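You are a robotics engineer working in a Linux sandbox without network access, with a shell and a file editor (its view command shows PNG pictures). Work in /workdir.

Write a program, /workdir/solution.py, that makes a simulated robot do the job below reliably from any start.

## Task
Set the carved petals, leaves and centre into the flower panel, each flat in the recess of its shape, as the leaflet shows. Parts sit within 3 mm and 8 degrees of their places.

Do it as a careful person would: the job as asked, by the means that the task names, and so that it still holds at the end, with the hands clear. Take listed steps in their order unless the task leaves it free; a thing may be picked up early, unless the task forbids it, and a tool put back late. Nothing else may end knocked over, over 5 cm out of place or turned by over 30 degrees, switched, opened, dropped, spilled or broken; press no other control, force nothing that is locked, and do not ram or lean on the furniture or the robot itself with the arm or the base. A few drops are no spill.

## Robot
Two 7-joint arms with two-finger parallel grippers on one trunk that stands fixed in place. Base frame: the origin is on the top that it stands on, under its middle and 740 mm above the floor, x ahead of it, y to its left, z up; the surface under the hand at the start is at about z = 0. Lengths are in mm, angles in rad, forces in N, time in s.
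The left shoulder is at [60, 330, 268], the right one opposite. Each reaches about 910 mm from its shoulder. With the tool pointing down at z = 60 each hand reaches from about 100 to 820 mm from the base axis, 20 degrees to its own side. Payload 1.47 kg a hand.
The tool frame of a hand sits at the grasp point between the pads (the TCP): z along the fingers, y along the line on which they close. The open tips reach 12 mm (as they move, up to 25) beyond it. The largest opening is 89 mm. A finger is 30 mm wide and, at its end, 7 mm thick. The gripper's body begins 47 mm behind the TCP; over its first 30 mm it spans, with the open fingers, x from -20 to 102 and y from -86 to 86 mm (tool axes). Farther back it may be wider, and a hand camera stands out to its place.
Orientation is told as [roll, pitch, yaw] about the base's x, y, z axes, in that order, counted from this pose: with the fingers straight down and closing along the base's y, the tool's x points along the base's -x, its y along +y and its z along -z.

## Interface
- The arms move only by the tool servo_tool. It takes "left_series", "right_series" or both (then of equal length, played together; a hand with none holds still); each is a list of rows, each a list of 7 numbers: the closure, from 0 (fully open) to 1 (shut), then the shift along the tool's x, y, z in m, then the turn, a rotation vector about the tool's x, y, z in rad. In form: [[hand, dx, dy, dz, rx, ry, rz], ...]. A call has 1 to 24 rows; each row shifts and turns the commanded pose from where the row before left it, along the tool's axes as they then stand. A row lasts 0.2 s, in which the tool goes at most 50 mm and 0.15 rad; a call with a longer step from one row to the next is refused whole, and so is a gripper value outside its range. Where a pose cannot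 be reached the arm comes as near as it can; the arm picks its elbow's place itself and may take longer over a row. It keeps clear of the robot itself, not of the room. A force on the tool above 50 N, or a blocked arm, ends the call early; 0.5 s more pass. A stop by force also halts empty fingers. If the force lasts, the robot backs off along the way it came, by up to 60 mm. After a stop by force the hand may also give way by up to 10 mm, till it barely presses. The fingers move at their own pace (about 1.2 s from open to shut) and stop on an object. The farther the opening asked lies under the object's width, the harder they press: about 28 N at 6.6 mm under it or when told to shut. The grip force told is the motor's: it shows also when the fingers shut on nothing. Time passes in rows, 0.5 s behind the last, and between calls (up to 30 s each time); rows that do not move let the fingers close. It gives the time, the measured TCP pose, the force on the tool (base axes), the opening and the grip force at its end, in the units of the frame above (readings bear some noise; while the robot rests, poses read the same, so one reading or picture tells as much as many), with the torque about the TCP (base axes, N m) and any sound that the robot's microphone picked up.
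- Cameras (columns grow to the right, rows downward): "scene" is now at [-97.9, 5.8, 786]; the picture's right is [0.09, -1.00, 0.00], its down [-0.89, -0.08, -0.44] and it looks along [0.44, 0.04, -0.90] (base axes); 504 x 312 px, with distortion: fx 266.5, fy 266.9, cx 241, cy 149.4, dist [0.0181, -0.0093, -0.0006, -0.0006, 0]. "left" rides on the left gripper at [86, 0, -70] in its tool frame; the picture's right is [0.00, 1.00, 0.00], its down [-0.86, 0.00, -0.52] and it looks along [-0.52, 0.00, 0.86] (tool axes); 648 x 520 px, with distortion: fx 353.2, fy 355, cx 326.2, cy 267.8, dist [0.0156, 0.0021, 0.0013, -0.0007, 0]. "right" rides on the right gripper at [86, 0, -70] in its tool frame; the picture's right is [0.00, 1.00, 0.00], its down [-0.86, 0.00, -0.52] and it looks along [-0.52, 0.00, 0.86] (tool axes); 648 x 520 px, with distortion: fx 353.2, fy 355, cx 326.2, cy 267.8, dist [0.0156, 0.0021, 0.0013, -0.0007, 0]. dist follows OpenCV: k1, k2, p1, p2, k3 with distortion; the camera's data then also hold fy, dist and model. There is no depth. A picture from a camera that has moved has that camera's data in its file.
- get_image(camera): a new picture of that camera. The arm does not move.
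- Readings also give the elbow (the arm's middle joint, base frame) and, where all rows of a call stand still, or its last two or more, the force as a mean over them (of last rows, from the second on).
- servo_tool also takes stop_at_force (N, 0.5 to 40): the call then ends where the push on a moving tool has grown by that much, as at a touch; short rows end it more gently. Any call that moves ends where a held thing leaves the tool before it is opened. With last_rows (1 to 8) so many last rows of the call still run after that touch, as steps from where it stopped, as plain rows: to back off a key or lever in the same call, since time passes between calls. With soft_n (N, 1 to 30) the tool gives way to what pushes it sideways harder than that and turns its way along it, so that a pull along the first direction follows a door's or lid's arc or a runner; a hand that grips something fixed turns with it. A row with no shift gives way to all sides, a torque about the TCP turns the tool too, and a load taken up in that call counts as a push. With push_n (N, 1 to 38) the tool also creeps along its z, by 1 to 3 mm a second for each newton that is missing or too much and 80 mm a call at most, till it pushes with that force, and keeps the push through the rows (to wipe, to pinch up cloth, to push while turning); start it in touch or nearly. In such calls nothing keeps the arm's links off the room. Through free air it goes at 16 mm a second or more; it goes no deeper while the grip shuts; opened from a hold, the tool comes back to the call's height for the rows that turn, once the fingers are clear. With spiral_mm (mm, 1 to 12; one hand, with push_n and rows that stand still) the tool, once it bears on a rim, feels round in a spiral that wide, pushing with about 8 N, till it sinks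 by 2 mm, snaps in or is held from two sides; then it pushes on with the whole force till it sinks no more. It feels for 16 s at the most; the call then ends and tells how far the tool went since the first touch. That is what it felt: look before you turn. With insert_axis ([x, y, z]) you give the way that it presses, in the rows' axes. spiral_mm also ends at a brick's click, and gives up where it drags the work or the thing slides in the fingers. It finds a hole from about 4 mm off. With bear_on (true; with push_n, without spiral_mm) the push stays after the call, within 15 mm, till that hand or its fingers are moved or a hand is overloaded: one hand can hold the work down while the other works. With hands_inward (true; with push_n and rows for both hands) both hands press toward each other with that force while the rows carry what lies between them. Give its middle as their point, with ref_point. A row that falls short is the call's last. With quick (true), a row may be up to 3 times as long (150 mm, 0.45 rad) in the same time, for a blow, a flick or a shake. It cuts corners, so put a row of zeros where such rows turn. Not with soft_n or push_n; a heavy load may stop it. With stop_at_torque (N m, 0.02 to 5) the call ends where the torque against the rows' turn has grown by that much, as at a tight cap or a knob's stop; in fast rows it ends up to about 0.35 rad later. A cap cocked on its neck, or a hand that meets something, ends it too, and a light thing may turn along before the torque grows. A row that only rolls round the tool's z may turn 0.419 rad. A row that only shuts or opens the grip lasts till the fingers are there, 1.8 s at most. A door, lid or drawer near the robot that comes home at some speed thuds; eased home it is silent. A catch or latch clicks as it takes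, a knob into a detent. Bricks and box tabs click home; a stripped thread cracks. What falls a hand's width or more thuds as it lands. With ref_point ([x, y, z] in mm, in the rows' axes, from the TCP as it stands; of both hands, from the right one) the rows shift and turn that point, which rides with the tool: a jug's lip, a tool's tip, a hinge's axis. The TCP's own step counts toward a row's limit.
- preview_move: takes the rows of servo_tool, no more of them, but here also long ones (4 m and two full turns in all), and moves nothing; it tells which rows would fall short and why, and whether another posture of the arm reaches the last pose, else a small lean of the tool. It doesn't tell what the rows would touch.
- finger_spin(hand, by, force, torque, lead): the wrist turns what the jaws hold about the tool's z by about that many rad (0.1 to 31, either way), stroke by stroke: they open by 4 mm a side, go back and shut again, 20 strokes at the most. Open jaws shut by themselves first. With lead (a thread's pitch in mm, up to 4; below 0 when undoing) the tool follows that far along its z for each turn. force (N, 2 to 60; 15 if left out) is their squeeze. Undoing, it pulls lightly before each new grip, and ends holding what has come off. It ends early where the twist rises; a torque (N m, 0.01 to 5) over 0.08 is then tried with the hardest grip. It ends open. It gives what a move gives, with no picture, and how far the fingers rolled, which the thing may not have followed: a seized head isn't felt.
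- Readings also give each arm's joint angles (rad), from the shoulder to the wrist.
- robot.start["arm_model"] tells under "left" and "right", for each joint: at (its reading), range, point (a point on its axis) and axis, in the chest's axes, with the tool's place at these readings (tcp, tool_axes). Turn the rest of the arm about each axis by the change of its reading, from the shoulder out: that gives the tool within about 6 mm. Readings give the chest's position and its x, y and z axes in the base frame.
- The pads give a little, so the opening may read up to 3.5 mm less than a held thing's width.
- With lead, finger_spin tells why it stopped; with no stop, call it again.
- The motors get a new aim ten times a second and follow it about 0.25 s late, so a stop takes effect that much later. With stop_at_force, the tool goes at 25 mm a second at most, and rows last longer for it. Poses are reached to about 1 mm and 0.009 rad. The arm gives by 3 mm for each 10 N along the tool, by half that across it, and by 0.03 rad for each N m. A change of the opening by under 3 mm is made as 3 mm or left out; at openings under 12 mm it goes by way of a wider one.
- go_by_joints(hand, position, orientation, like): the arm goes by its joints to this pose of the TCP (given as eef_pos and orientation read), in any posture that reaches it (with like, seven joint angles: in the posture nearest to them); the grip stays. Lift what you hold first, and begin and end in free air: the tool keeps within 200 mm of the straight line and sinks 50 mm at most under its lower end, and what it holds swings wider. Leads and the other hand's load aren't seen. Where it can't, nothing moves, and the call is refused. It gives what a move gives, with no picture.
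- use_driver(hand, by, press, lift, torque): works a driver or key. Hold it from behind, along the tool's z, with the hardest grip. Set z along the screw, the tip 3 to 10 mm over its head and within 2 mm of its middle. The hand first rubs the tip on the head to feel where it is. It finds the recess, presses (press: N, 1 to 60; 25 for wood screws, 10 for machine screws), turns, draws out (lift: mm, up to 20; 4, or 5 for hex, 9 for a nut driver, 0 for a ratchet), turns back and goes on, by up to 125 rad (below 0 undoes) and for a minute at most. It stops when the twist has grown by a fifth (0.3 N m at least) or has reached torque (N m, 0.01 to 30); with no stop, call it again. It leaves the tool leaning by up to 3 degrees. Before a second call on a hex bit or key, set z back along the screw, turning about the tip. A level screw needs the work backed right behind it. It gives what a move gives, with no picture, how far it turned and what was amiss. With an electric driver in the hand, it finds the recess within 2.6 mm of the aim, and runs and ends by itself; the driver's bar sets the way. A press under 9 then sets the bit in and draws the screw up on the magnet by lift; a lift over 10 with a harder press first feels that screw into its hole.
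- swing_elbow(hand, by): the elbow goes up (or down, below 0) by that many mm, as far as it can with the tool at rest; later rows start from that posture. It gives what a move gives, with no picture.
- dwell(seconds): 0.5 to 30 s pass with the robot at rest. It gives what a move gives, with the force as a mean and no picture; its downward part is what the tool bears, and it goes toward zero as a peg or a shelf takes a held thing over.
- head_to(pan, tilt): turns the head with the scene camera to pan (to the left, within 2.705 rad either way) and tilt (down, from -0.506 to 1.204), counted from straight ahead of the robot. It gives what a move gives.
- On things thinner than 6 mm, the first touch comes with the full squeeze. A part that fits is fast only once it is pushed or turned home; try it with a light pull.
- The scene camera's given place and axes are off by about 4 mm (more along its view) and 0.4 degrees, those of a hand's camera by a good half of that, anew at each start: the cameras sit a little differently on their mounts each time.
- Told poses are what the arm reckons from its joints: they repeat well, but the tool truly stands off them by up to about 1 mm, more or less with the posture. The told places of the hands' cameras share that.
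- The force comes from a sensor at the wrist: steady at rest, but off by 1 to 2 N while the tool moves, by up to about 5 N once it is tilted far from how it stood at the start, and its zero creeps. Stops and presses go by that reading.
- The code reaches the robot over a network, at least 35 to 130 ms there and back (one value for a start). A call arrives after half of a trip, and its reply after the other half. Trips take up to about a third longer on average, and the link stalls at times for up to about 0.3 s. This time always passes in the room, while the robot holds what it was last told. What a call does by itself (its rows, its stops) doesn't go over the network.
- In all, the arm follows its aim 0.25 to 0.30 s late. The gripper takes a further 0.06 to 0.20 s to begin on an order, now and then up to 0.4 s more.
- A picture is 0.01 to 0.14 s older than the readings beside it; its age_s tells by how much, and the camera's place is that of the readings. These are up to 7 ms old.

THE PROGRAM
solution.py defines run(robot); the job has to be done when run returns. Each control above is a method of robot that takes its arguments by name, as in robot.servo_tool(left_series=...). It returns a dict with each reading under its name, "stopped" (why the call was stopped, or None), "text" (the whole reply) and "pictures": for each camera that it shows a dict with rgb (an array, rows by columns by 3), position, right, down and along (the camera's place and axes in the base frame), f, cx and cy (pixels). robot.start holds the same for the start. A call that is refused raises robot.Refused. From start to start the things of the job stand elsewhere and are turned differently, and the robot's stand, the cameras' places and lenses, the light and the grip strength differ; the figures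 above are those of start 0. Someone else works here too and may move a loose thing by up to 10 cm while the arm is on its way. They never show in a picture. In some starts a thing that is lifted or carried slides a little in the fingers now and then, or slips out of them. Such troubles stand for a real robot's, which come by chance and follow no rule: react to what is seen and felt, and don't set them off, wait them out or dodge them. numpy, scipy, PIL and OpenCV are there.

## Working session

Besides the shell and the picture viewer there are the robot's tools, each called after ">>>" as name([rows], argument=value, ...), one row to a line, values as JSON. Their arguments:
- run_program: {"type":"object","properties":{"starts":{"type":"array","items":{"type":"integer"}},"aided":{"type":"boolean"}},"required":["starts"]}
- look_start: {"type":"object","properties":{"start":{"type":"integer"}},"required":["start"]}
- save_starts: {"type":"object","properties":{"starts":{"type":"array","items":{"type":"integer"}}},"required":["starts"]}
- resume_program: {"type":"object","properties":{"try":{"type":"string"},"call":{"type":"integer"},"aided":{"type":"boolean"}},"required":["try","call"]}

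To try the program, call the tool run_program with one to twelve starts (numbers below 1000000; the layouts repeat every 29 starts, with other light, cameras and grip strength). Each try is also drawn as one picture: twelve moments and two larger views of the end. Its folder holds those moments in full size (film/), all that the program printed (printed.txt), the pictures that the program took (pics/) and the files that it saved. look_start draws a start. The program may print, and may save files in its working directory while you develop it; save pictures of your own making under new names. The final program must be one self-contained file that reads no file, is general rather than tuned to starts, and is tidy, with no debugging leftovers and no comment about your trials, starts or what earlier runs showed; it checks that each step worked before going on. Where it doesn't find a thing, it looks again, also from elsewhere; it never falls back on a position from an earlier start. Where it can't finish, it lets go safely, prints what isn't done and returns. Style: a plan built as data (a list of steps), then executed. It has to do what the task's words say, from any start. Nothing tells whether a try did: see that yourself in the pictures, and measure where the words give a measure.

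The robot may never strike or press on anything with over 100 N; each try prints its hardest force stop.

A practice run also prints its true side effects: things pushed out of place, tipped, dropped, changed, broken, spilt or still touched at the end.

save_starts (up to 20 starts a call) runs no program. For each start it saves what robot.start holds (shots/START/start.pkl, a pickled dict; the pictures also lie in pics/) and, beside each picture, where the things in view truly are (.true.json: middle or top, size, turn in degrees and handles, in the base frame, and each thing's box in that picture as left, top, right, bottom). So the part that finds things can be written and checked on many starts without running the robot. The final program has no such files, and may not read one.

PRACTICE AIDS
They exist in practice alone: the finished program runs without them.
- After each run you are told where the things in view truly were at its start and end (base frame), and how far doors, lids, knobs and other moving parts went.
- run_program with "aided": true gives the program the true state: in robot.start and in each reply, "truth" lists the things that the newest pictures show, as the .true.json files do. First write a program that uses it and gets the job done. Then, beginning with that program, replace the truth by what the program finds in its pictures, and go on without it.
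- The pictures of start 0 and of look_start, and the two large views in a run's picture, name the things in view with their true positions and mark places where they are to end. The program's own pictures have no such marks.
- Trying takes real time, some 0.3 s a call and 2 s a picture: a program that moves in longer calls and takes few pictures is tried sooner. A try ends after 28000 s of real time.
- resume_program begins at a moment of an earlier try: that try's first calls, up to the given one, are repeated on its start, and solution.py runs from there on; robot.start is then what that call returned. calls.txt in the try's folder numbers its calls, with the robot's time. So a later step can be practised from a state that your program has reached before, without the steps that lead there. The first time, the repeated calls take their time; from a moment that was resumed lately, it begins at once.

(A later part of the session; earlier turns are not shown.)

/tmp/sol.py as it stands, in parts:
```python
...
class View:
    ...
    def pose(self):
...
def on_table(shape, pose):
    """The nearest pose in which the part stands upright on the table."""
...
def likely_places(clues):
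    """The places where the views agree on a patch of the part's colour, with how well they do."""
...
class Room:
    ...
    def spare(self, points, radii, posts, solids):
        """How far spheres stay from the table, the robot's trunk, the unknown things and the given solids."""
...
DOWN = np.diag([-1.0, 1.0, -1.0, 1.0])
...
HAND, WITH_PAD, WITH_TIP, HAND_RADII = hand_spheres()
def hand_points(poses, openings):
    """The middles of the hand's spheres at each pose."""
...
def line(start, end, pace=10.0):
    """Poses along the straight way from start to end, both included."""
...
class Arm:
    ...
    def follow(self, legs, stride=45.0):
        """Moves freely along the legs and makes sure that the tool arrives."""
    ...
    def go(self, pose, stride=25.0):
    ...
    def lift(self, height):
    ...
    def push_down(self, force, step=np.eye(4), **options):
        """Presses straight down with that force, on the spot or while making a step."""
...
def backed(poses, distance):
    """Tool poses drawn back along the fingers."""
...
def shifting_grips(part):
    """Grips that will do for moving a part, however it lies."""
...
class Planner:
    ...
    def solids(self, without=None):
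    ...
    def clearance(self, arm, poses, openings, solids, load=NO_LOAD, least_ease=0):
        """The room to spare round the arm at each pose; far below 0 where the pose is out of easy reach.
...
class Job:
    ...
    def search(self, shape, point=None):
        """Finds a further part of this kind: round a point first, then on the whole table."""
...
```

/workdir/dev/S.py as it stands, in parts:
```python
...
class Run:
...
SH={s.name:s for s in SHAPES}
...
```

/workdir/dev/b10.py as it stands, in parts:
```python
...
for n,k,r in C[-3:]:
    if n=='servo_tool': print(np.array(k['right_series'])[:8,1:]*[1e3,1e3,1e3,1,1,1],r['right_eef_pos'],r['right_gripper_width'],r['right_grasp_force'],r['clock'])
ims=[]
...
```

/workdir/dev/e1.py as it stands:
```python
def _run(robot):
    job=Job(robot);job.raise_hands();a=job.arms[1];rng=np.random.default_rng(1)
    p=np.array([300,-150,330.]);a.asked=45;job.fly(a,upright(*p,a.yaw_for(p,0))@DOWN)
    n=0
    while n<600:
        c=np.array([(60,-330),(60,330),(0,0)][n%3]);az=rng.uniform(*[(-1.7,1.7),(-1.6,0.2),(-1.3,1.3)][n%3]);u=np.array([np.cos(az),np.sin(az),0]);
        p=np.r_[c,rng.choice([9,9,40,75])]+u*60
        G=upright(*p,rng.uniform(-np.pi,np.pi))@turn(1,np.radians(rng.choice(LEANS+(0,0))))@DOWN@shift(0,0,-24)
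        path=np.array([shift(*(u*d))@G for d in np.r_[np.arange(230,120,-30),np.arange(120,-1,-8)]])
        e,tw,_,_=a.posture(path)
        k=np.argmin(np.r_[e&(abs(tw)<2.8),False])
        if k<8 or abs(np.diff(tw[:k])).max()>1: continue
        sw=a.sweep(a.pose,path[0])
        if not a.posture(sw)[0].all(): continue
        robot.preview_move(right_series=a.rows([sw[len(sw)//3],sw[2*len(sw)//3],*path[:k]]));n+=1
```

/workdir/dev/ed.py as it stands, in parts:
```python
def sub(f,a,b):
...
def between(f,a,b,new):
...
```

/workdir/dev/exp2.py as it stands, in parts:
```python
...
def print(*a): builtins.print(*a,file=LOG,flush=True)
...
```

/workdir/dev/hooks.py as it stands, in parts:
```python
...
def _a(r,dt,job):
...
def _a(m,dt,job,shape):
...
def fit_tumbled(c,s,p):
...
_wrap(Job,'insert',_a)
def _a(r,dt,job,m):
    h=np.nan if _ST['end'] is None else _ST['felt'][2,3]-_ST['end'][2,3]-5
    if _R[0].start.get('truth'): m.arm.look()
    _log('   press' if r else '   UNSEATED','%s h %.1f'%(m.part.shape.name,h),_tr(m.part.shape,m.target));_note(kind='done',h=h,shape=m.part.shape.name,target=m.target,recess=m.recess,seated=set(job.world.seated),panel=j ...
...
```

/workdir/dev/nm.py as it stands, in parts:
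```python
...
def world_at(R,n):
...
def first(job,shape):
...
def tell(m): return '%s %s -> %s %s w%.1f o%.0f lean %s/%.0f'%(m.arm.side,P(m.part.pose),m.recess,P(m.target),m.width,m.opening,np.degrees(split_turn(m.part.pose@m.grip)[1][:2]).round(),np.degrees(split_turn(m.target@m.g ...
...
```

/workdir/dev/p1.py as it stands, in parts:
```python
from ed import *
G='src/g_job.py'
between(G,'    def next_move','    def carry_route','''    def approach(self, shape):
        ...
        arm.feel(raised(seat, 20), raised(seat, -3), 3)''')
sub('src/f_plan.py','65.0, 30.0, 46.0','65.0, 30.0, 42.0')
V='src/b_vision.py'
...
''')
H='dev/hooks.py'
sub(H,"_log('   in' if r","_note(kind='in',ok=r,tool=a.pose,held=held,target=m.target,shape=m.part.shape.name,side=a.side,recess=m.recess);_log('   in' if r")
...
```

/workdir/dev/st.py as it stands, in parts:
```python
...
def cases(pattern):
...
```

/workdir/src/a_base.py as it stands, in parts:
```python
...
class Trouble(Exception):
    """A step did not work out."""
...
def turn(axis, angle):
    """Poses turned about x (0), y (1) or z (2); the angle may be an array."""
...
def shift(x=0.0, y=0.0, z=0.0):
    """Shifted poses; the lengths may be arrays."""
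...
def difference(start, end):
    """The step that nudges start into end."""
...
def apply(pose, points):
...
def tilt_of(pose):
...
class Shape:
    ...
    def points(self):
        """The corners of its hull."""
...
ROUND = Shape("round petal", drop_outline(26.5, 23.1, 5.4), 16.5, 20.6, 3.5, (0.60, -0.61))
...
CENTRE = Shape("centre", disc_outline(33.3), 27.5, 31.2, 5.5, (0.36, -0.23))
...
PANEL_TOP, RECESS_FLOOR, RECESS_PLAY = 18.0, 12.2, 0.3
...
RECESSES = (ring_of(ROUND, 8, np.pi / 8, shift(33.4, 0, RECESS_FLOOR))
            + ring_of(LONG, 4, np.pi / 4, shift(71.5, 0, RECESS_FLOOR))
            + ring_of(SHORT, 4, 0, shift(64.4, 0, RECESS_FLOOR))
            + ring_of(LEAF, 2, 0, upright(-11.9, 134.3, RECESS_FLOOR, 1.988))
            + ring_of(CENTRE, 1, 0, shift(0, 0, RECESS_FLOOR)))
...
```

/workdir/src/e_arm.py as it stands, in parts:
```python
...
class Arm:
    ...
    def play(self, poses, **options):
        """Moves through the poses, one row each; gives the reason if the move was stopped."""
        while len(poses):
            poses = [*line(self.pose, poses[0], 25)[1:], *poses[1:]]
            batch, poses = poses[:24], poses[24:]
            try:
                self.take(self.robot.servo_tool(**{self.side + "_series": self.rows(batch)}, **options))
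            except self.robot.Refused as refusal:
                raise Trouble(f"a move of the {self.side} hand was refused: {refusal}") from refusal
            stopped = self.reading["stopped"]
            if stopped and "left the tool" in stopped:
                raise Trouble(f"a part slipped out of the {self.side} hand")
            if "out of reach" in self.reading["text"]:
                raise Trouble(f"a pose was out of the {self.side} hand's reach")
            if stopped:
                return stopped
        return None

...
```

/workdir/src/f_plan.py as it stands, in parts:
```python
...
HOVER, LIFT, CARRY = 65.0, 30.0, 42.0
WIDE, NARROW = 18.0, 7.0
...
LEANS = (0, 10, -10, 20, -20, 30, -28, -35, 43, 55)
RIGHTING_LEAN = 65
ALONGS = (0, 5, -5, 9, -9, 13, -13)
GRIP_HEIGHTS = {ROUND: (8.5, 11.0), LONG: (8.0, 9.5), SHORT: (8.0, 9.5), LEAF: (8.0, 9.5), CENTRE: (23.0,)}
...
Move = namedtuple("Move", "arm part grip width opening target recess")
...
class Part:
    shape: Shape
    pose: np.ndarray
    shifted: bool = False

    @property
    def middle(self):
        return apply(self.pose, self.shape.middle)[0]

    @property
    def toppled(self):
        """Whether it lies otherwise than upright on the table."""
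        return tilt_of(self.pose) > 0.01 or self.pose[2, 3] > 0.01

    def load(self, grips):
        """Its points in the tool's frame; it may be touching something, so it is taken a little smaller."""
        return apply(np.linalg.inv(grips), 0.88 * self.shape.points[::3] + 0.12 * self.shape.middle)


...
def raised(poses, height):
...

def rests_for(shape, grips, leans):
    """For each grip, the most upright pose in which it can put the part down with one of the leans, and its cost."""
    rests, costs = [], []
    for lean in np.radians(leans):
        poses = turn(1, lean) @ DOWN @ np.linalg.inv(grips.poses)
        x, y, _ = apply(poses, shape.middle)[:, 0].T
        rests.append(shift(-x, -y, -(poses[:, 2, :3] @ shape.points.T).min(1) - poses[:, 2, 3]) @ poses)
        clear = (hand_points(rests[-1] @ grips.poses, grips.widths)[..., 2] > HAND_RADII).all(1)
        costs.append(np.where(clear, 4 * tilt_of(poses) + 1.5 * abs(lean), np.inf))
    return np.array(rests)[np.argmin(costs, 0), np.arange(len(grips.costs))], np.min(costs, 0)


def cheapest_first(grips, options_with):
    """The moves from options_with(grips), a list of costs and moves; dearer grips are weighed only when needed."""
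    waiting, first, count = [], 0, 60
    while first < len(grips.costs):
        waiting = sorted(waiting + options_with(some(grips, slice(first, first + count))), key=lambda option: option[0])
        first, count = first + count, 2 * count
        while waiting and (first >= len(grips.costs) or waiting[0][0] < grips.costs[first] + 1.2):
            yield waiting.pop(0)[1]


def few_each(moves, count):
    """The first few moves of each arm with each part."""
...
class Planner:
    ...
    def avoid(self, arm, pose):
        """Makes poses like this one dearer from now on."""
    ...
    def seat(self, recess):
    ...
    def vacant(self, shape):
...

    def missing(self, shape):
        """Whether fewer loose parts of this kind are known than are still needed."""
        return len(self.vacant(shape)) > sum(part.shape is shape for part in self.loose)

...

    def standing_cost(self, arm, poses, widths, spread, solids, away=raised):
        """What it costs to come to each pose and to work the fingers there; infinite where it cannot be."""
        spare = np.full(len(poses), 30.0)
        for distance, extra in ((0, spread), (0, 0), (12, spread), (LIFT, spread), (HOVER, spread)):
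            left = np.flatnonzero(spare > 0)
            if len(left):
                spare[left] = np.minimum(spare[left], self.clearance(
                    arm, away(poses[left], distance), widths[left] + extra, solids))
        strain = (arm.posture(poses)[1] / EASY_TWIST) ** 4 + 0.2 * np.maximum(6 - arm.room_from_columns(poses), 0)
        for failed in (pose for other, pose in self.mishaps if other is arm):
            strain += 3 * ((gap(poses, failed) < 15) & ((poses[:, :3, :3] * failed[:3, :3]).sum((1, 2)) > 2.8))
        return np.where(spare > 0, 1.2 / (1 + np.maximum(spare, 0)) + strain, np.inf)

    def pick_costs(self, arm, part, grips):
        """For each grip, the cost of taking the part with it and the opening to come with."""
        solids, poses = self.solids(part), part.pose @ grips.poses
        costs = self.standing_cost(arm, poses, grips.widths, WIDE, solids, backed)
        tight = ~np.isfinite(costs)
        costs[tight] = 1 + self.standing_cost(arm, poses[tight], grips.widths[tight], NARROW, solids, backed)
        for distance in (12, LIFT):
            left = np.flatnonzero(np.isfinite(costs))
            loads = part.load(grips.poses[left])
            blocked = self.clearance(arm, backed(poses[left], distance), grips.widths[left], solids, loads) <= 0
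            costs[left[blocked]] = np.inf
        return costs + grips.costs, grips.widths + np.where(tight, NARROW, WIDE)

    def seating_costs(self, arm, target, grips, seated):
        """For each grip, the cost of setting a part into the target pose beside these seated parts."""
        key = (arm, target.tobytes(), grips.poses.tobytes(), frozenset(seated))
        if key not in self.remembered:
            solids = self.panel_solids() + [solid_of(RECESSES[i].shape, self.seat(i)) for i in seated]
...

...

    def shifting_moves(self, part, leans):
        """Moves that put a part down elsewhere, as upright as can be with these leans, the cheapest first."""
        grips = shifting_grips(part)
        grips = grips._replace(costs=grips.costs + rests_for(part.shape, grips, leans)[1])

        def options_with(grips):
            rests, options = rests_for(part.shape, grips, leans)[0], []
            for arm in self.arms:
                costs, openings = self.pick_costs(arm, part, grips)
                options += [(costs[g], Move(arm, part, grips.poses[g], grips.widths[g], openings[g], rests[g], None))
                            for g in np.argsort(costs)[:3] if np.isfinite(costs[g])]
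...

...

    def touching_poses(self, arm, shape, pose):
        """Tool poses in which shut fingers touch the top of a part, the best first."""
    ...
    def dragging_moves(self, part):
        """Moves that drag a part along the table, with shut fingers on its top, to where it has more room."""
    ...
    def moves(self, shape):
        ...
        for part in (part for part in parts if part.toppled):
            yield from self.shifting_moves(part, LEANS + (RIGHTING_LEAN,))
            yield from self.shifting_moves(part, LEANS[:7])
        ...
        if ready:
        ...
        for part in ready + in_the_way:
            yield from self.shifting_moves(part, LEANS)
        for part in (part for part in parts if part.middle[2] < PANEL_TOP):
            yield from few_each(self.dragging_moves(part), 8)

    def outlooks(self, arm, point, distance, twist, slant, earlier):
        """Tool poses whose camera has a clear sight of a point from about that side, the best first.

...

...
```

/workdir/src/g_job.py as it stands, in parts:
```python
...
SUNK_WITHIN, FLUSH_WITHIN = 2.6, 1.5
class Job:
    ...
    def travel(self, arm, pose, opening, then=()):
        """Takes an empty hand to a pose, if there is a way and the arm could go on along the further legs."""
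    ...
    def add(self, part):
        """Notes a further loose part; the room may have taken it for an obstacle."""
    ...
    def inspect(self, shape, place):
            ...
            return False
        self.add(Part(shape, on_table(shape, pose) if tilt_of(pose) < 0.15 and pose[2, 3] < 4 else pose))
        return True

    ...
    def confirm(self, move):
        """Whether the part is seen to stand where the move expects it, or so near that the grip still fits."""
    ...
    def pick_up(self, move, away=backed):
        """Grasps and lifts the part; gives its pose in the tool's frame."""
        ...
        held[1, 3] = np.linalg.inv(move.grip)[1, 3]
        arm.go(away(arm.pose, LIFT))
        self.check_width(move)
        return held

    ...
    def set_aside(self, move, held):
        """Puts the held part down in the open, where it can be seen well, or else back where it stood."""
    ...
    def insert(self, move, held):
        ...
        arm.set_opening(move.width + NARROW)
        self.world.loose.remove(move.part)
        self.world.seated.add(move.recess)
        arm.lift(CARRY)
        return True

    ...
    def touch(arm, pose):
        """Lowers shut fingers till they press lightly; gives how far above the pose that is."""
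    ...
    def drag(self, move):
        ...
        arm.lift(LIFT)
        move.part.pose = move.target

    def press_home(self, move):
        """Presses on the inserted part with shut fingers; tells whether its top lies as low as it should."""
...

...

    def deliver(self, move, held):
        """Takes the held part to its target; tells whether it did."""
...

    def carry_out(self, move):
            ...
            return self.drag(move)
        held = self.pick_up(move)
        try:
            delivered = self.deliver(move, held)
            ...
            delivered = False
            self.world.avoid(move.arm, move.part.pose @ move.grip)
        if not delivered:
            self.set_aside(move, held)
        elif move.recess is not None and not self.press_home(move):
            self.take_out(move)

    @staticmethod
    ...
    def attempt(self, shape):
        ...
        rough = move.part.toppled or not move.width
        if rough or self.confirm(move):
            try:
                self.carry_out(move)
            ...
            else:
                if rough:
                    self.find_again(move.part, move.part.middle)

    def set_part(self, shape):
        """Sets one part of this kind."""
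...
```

```bash
cd /workdir/dev; export OMP_NUM_THREADS=1 OPENBLAS_NUM_THREADS=1; cat > t_.py <<'E'
import glob,re,numpy as np
from collections import defaultdict
S=defaultdict(list)
for d in sorted(glob.glob('/workdir/runs/0[23]*')):
    if d[14:17]<'023': continue
    L=open(d+'/log.txt').read().split('\n')
    for i,l in enumerate(L):
        m=re.search(r'MOVE (\w+) (\w+) .*-> (\d+) w(\S+) o\S+ lean \[.*\]/(\S+)',l)
        if not m: continue
        blk=[]
        for x in L[i+1:]:
            if 'MOVE' in x: break
            blk.append(x)
        b='\n'.join(blk)
        if not re.search('   in t|NOT IN|push_down',b): continue
        key=(m.group(2),abs(int(float(m.group(5))))>=28)
        w=re.search(r'first touch: \[(.*?)\]',b)
        S[key].append(('SPIRAL' in b or w is not None,'NOT IN' in b,'UNSEAT' in b,'push_down' in b))
        if key==('round',True) and ('NOT IN' in b or 'UNSEAT' in b or 'push_down' in b): print(d[14:],m.groups(),w and w.group(1),re.findall('NOT IN|UNSEAT.*|push_down',b))
for k,v in sorted(S.items()): print(k,len(v),np.sum(v,0))
E
python t_.py; cat > t_.py <<'E'
from nm import *
R=Run('031_start73')
for n in range(621,628):
    name,k,r=R.calls[n]
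    if name=='servo_tool': print(n,len(k['right_series']),{a:b for a,b in k.items() if 'series' not in a and 'axis' not in a},r['right_eef_pos'],r['right_orientation'],r['right_force'],r['right_gripper_width'],'%.1f'%r['clock'])
print(R.calls[627][2]['text'][-400:])
n=[n for n in R.notes if n['kind']=='nomove'][0];job=world_at(R,n);w=job.world;part=w.loose[[p.shape for p in w.loose].index(ROUND)]
g=shifting_grips(part);print(len(g.costs))
for arm in job.arms:
    for ex in (0,3,7):
        sp=np.min([w.clearance(arm,backed(part.pose@g.poses,d),g.widths+ex,w.solids(part)) for d in (0,6,12)],0);print(arm.side,ex,np.sort(sp)[::-1][:6])
E
python t_.py
```

```text
024_start45 ('right', 'round', '6', '25.2', '-35') -1.7, -2.0, -1.9 ['UNSEATED round petal h 2.8 truth-est [-2.  -0.5  2.5] yaw 4.6 tilt 16']
024_start47 ('right', 'round', '7', '26.2', '-35') -0.6, -0.7, -0.2 ['NOT IN']
024_start49 ('right', 'round', '2', '26.2', '-28') 1.8, 0.2, -4.0 ['UNSEATED round petal h 2.4 truth-est [ 0.  -0.3 -0.5] yaw 2.4 tilt 0']
031_start73 ('right', 'round', '7', '26.2', '-35') -3.0, -6.1, 3.3 ['push_down']
('centre', False) 38 [20  1  0  0]
('centre', True) 1 [1 0 0 0]
('leaf', False) 78 [40  1  2  0]
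('leaf', True) 6 [2 0 0 0]
('long', False) 163 [73  6  7  0]
('long', True) 17 [11  0  0  0]
('round', False) 311 [155   2   4   0]
('round', True) 70 [29  1  2  1]
('short', False) 148 [85  2  0  0]
('short', True) 20 [12  2  0  0]
622 24 {} [303.8, 32.7, 94.8] [0.007, -0.613, -2.782] [-0.4, -0.1, -0.5] 24.8 1085.2
623 18 {} [353.7, -167.7, 81.4] [0.002, -0.613, 1.465] [-0.6, -0.9, 0.0] 24.8 1089.5
624 1 {} [353.3, -169.0, 72.2] [0.003, -0.604, 1.456] [-0.2, -0.8, 0.1] 24.8 1090.4
625 7 {'stop_at_force': 3} [354.2, -167.9, 57.7] [0.003, -0.604, 1.456] [-0.3, -1.1, 0.7] 24.8 1092.3
626 2 {'push_n': 6} [354.3, -167.9, 57.6] [0.003, -0.607, 1.458] [-1.2, -2.2, 8.3] 24.8 1093.4
627 2 {'push_n': 6, 'spiral_mm': 3} [351.1, -173.9, 61.0] [0.004, -0.604, 1.417] [0.1, -2.1, 1.3] 14.7 1105.1
0.15, 0.276, 2.826, 1.319, 0.6, 0.838]
right_elbow: [66.0, -316.0, 564.9]
right joints allow a turn about the tool's z of: [2.094, -3.84]
the right tool went since the first touch: [-3.0, -6.1, 3.3]
chest position: [0.2, 0.1, 268.0]
chest axes: [[1.0, 0.0, 0.0], [0.0, 1.0, 0.0], [0.0, 0.0, 1.0]]
stopped in row 2 (right hand): the held thing left the tool; the commanded pose is now the measured one
2234
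left 0 [-0.43 -0.43 -0.55 -0.55 -0.55 -0.68]
left 3 [-0.18 -0.18 -0.33 -0.42 -0.42 -0.45]
left 7 [ 0.26  0.19  0.19 -0.   -0.06 -0.06]
right 0 [-0.43 -0.55 -0.55 -0.55 -0.68 -0.7 ]
right 3 [-0.18 -0.33 -0.42 -0.45 -0.7  -0.7 ]
right 7 [ 0.19 -0.   -0.06 -0.11 -0.3  -0.3 ]
```

```bash
cd /workdir/dev; export OMP_NUM_THREADS=1 OPENBLAS_NUM_THREADS=1; cat > e_.py <<'E'
from ed import *
f='src/f_plan.py'
sub(f,'RIGHTING_LEAN = 65\n','''# Leans and sideways rolls for putting a part down.
RESTING = [(lean, 0) for lean in LEANS]
RIGHTING = RESTING + [(65, 0), (0, 40), (0, -40)]
''')
between(f,'def rests_for(','def cheapest_first','''def rests_for(shape, grips, stances):
    """For each grip, the most upright pose in which one of the stances puts the part down, and its cost."""
    rests, costs = [], []
    for lean, roll in np.radians(stances):
        poses = turn(1, lean) @ turn(0, roll) @ DOWN @ np.linalg.inv(grips.poses)
        x, y, _ = apply(poses, shape.middle)[:, 0].T
        rests.append(shift(-x, -y, -(poses[:, 2, :3] @ shape.points.T).min(1) - poses[:, 2, 3]) @ poses)
        clear = (hand_points(rests[-1] @ grips.poses, grips.widths + WIDE)[..., 2] > HAND_RADII).all(1)
        # Once let go, the part falls on its foot, its side or its top.
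        falls = np.digitize(tilt_of(poses), (0.95, 2.0))
        costs.append(np.where(clear, 3 * tilt_of(poses) + 2 * falls + 1.5 * np.hypot(lean, roll), np.inf))
    return np.array(rests)[np.argmin(costs, 0), np.arange(len(grips.costs))], np.min(costs, 0)


''')
sub(f,'''    def standing_cost(self, arm, poses, widths, spread, solids, away=raised):
        """What it costs to come to each pose and to work the fingers there; infinite where it cannot be."""
''','''    def standing_cost(self, arm, poses, widths, spread, solids, away=raised, daring=0.0):
        """What it costs to come to each pose and to work the fingers there; infinite where it cannot be.

        Daring is how much of the safety margin may be used up.
        """
''')
sub(f,'''                spare[left] = np.minimum(spare[left], self.clearance(''','''                spare[left] = np.minimum(spare[left], daring + self.clearance(''')
between(f,'    def pick_costs(','    def seating_costs','''    def pick_costs(self, arm, part, grips, daring=0.0):
        """For each grip, the cost of taking the part with it and the opening to come with."""
        solids, poses = self.solids(part), part.pose @ grips.poses
        costs = self.standing_cost(arm, poses, grips.widths, WIDE, solids, backed)
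        tight = ~np.isfinite(costs)
        costs[tight] = 1 + self.standing_cost(arm, poses[tight], grips.widths[tight], NARROW, solids, backed, daring)
        for distance in (12, LIFT):
            left = np.flatnonzero(np.isfinite(costs))
            lifted = backed(raised(poses[left], part.sunk), distance)
            blocked = self.clearance(arm, lifted, grips.widths[left], solids, part.load(grips.poses[left])) <= -daring
            costs[left[blocked]] = np.inf
        return costs + grips.costs, grips.widths + np.where(tight, NARROW, WIDE)

''')
sub(f,'''    def load(self, grips):''','''    @property
    def sunk(self):
        """How far it has to be lifted straight up, in case it lies in a recess."""
        return (PANEL_TOP - RECESS_FLOOR) * (self.middle[2] > PANEL_TOP)

    def load(self, grips):''')
sub(f,'''    def shifting_moves(self, part, leans):
        """Moves that put a part down elsewhere, as upright as can be with these leans, the cheapest first."""''','''    def shifting_moves(self, part, stances, daring=0.0):
        """Moves that put a part down elsewhere, as upright as can be in these stances, the cheapest first."""''')
sub(f,'rests_for(part.shape, grips, leans)[1]','rests_for(part.shape, grips, stances)[1]')
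sub(f,'rests_for(part.shape, grips, leans)[0]','rests_for(part.shape, grips, stances)[0]')
sub(f,'''                costs, openings = self.pick_costs(arm, part, grips)
                options += ''','''                costs, openings = self.pick_costs(arm, part, grips, daring)
                options += ''')
between(f,'            yield from self.shifting_moves(part, LEANS + (RIGHTING_LEAN,))','        ready = ','''            yield from self.shifting_moves(part, RIGHTING)
            yield from self.shifting_moves(part, RESTING[:7])
''')
between(f,'            yield from self.shifting_moves(part, LEANS)\n','    def outlooks','''            yield from self.shifting_moves(part, RESTING)
        for daring, part in product((1.0, 2.5), parts):
            yield from self.shifting_moves(part, RESTING, daring)
        for part in parts:
            yield from few_each(self.dragging_moves(part), 8)

''')
sub(f,'''    def missing(self, shape):''','''    def recess_under(self, shape, pose):
        """The vacant recess in which a part in that pose lies about as it should, if there is one."""
        for i in self.vacant(shape):
            miss = difference(self.seat(i), pose)
            if np.linalg.norm(miss[:3]) < 5 and tilt_of(pose) < 0.3 and (shape is CENTRE or abs(miss[5]) < 0.25):
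                return i
        return None

    def missing(self, shape):''')
g='src/g_job.py'
sub(g,'''        self.add(Part(shape, on_table(shape, pose) if tilt_of(pose) < 0.15 and pose[2, 3] < 4 else pose))
''','''        recess = self.world.recess_under(shape, pose)
        if recess is None or not self.press_home(recess, self.arms[0]):
            self.add(Part(shape, on_table(shape, pose) if tilt_of(pose) < 0.15 and pose[2, 3] < 4 else pose))
''')
sub(g,'''        arm.go(away(arm.pose, LIFT))
        self.check_width''','''        clear = raised(arm.pose, part.sunk)
        arm.follow([line(arm.pose, clear), line(clear, away(clear, LIFT))][not part.sunk:], 25)
        self.check_width''')
sub(g,'''        self.world.loose.remove(move.part)
        self.world.seated.add(move.recess)
        arm.lift(CARRY)
''','''        move.part.pose = move.target
        arm.lift(CARRY)
''')
between(g,'    def press_home(self','    def deliver','''    def press_home(self, recess, first_arm):
        """Presses on the part in a recess with shut fingers, and counts it as set if its top then lies low enough."""
        world, height = self.world, 0.0
        world.seated.add(recess)
        for arm, pose in ((arm, pose) for arm in sorted(self.arms, key=lambda arm: arm is not first_arm)
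                          for pose in world.touching_poses(arm, RECESSES[recess].shape, world.seat(recess))[:4]):
            above = raised(pose, 22)
            if self.travel(arm, above, 0, [line(above, pose)]):
                height = self.touch(arm, pose)
                if height > FLUSH_WITHIN:
                    arm.push_down(10)
                    height = self.touch(arm, pose)
                arm.go(raised(pose, 35))
                break
        if height > SUNK_WITHIN:
            world.seated.remove(recess)
        return recess in world.seated

    def take_out(self, move, former):
        """Takes a part that sits badly out of its recess, and sets it aside."""
        self.world.loose.append(move.part)
        self.world.avoid(move.arm, move.target @ move.grip)
        if not self.travel(move.arm, raised(move.target @ move.grip, CARRY), move.width + NARROW):
            raise Trouble(f"there is no way back to the {move.part.shape.name}")
        held = self.pick_up(move, raised)
        move.part.pose = former
        self.set_aside(move, held)

''')
sub(g,'''        held = self.pick_up(move)
        try:''','''        former, held = move.part.pose, self.pick_up(move)
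        try:''')
sub(g,'''            self.world.avoid(move.arm, move.part.pose @ move.grip)
        if not delivered:
            self.set_aside(move, held)
        elif move.recess is not None and not self.press_home(move):
            self.take_out(move)
''','''            self.world.avoid(move.arm, former @ move.grip)
        if not delivered:
            self.set_aside(move, held)
        elif move.recess is not None:
            self.world.loose.remove(move.part)
            if not self.press_home(move.recess, move.arm):
                self.take_out(move, former)
''')
sub(g,'''        if rough or self.confirm(move):
            try:''','''        if rough:
            self.world.avoid(move.arm, move.part.pose @ move.grip)
        if rough or self.confirm(move):
            try:''')
s=open('hooks.py').read()
s=s.replace("""def _a(r,dt,job,m):
    h=np.nan""","""def _a(r,dt,job,recess,arm):
    m=Move(arm,Part(RECESSES[recess].shape,0),0,0,0,job.world.seat(recess),recess)
    h=np.nan""")
open('hooks.py','w').write(s)
E
python e_.py; cat > t_.py <<'E'
from nm import *
import st
def state(run,i):
    R=Run(run);S_=[n for n in R.notes if n['kind']=='stray'];n=S_[i];cl=[c for c in R.notes if c['kind']=='clues' and c['n']<=n['n']][-1]
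    return R,n,cl
if __name__=='__main__':
  for run,i in (('031_start73',-1),('031_start72',-1),('031_start71',22),('031_start76',25)):
    R,n,cl=state(run,i);job=world_at(R,cl);sh=SH[n['shape']];pose=n['pose']
    if sh is CENTRE:
        C=[c for k,c in enumerate(st.cases(run)) if k==i][0][3];P_,_=likely_places(C);pose,q=fit_tumbled(C,sh,P_[np.linalg.norm(P_-n['place'],axis=1).argmin()])
    job.world.loose.append(Part(sh,pose));t=time.time();k,m=first(job,sh);print(run,n['n'],k,m and tell(m),'%.1fs'%(time.time()-t))
E
python t_.py
```

```text
031_start73 879 0 left (359 -164 17 y-42 t26) -> None (466 -156 5 y-102 t26) w28.9 o36 lean [-0. -0.]/0 6.1s
031_start72 1514 0 left (371 291 16 y-180 t89) -> None (368 297 11 y142 t49) w16.7 o35 lean [0. 0.]/-0 0.3s
031_start71 1296 0 left (328 -59 22 y42 t39) -> None (464 -300 1 y-56 t4) w33.7 o41 lean [-0.  0.]/-35 5.9s
031_start76 1417 0 right (328 -163 26 y-10 t64) -> None (330 135 0 y-18 t1) w33.8 o41 lean [ -0. -10.]/55 8.9s
```

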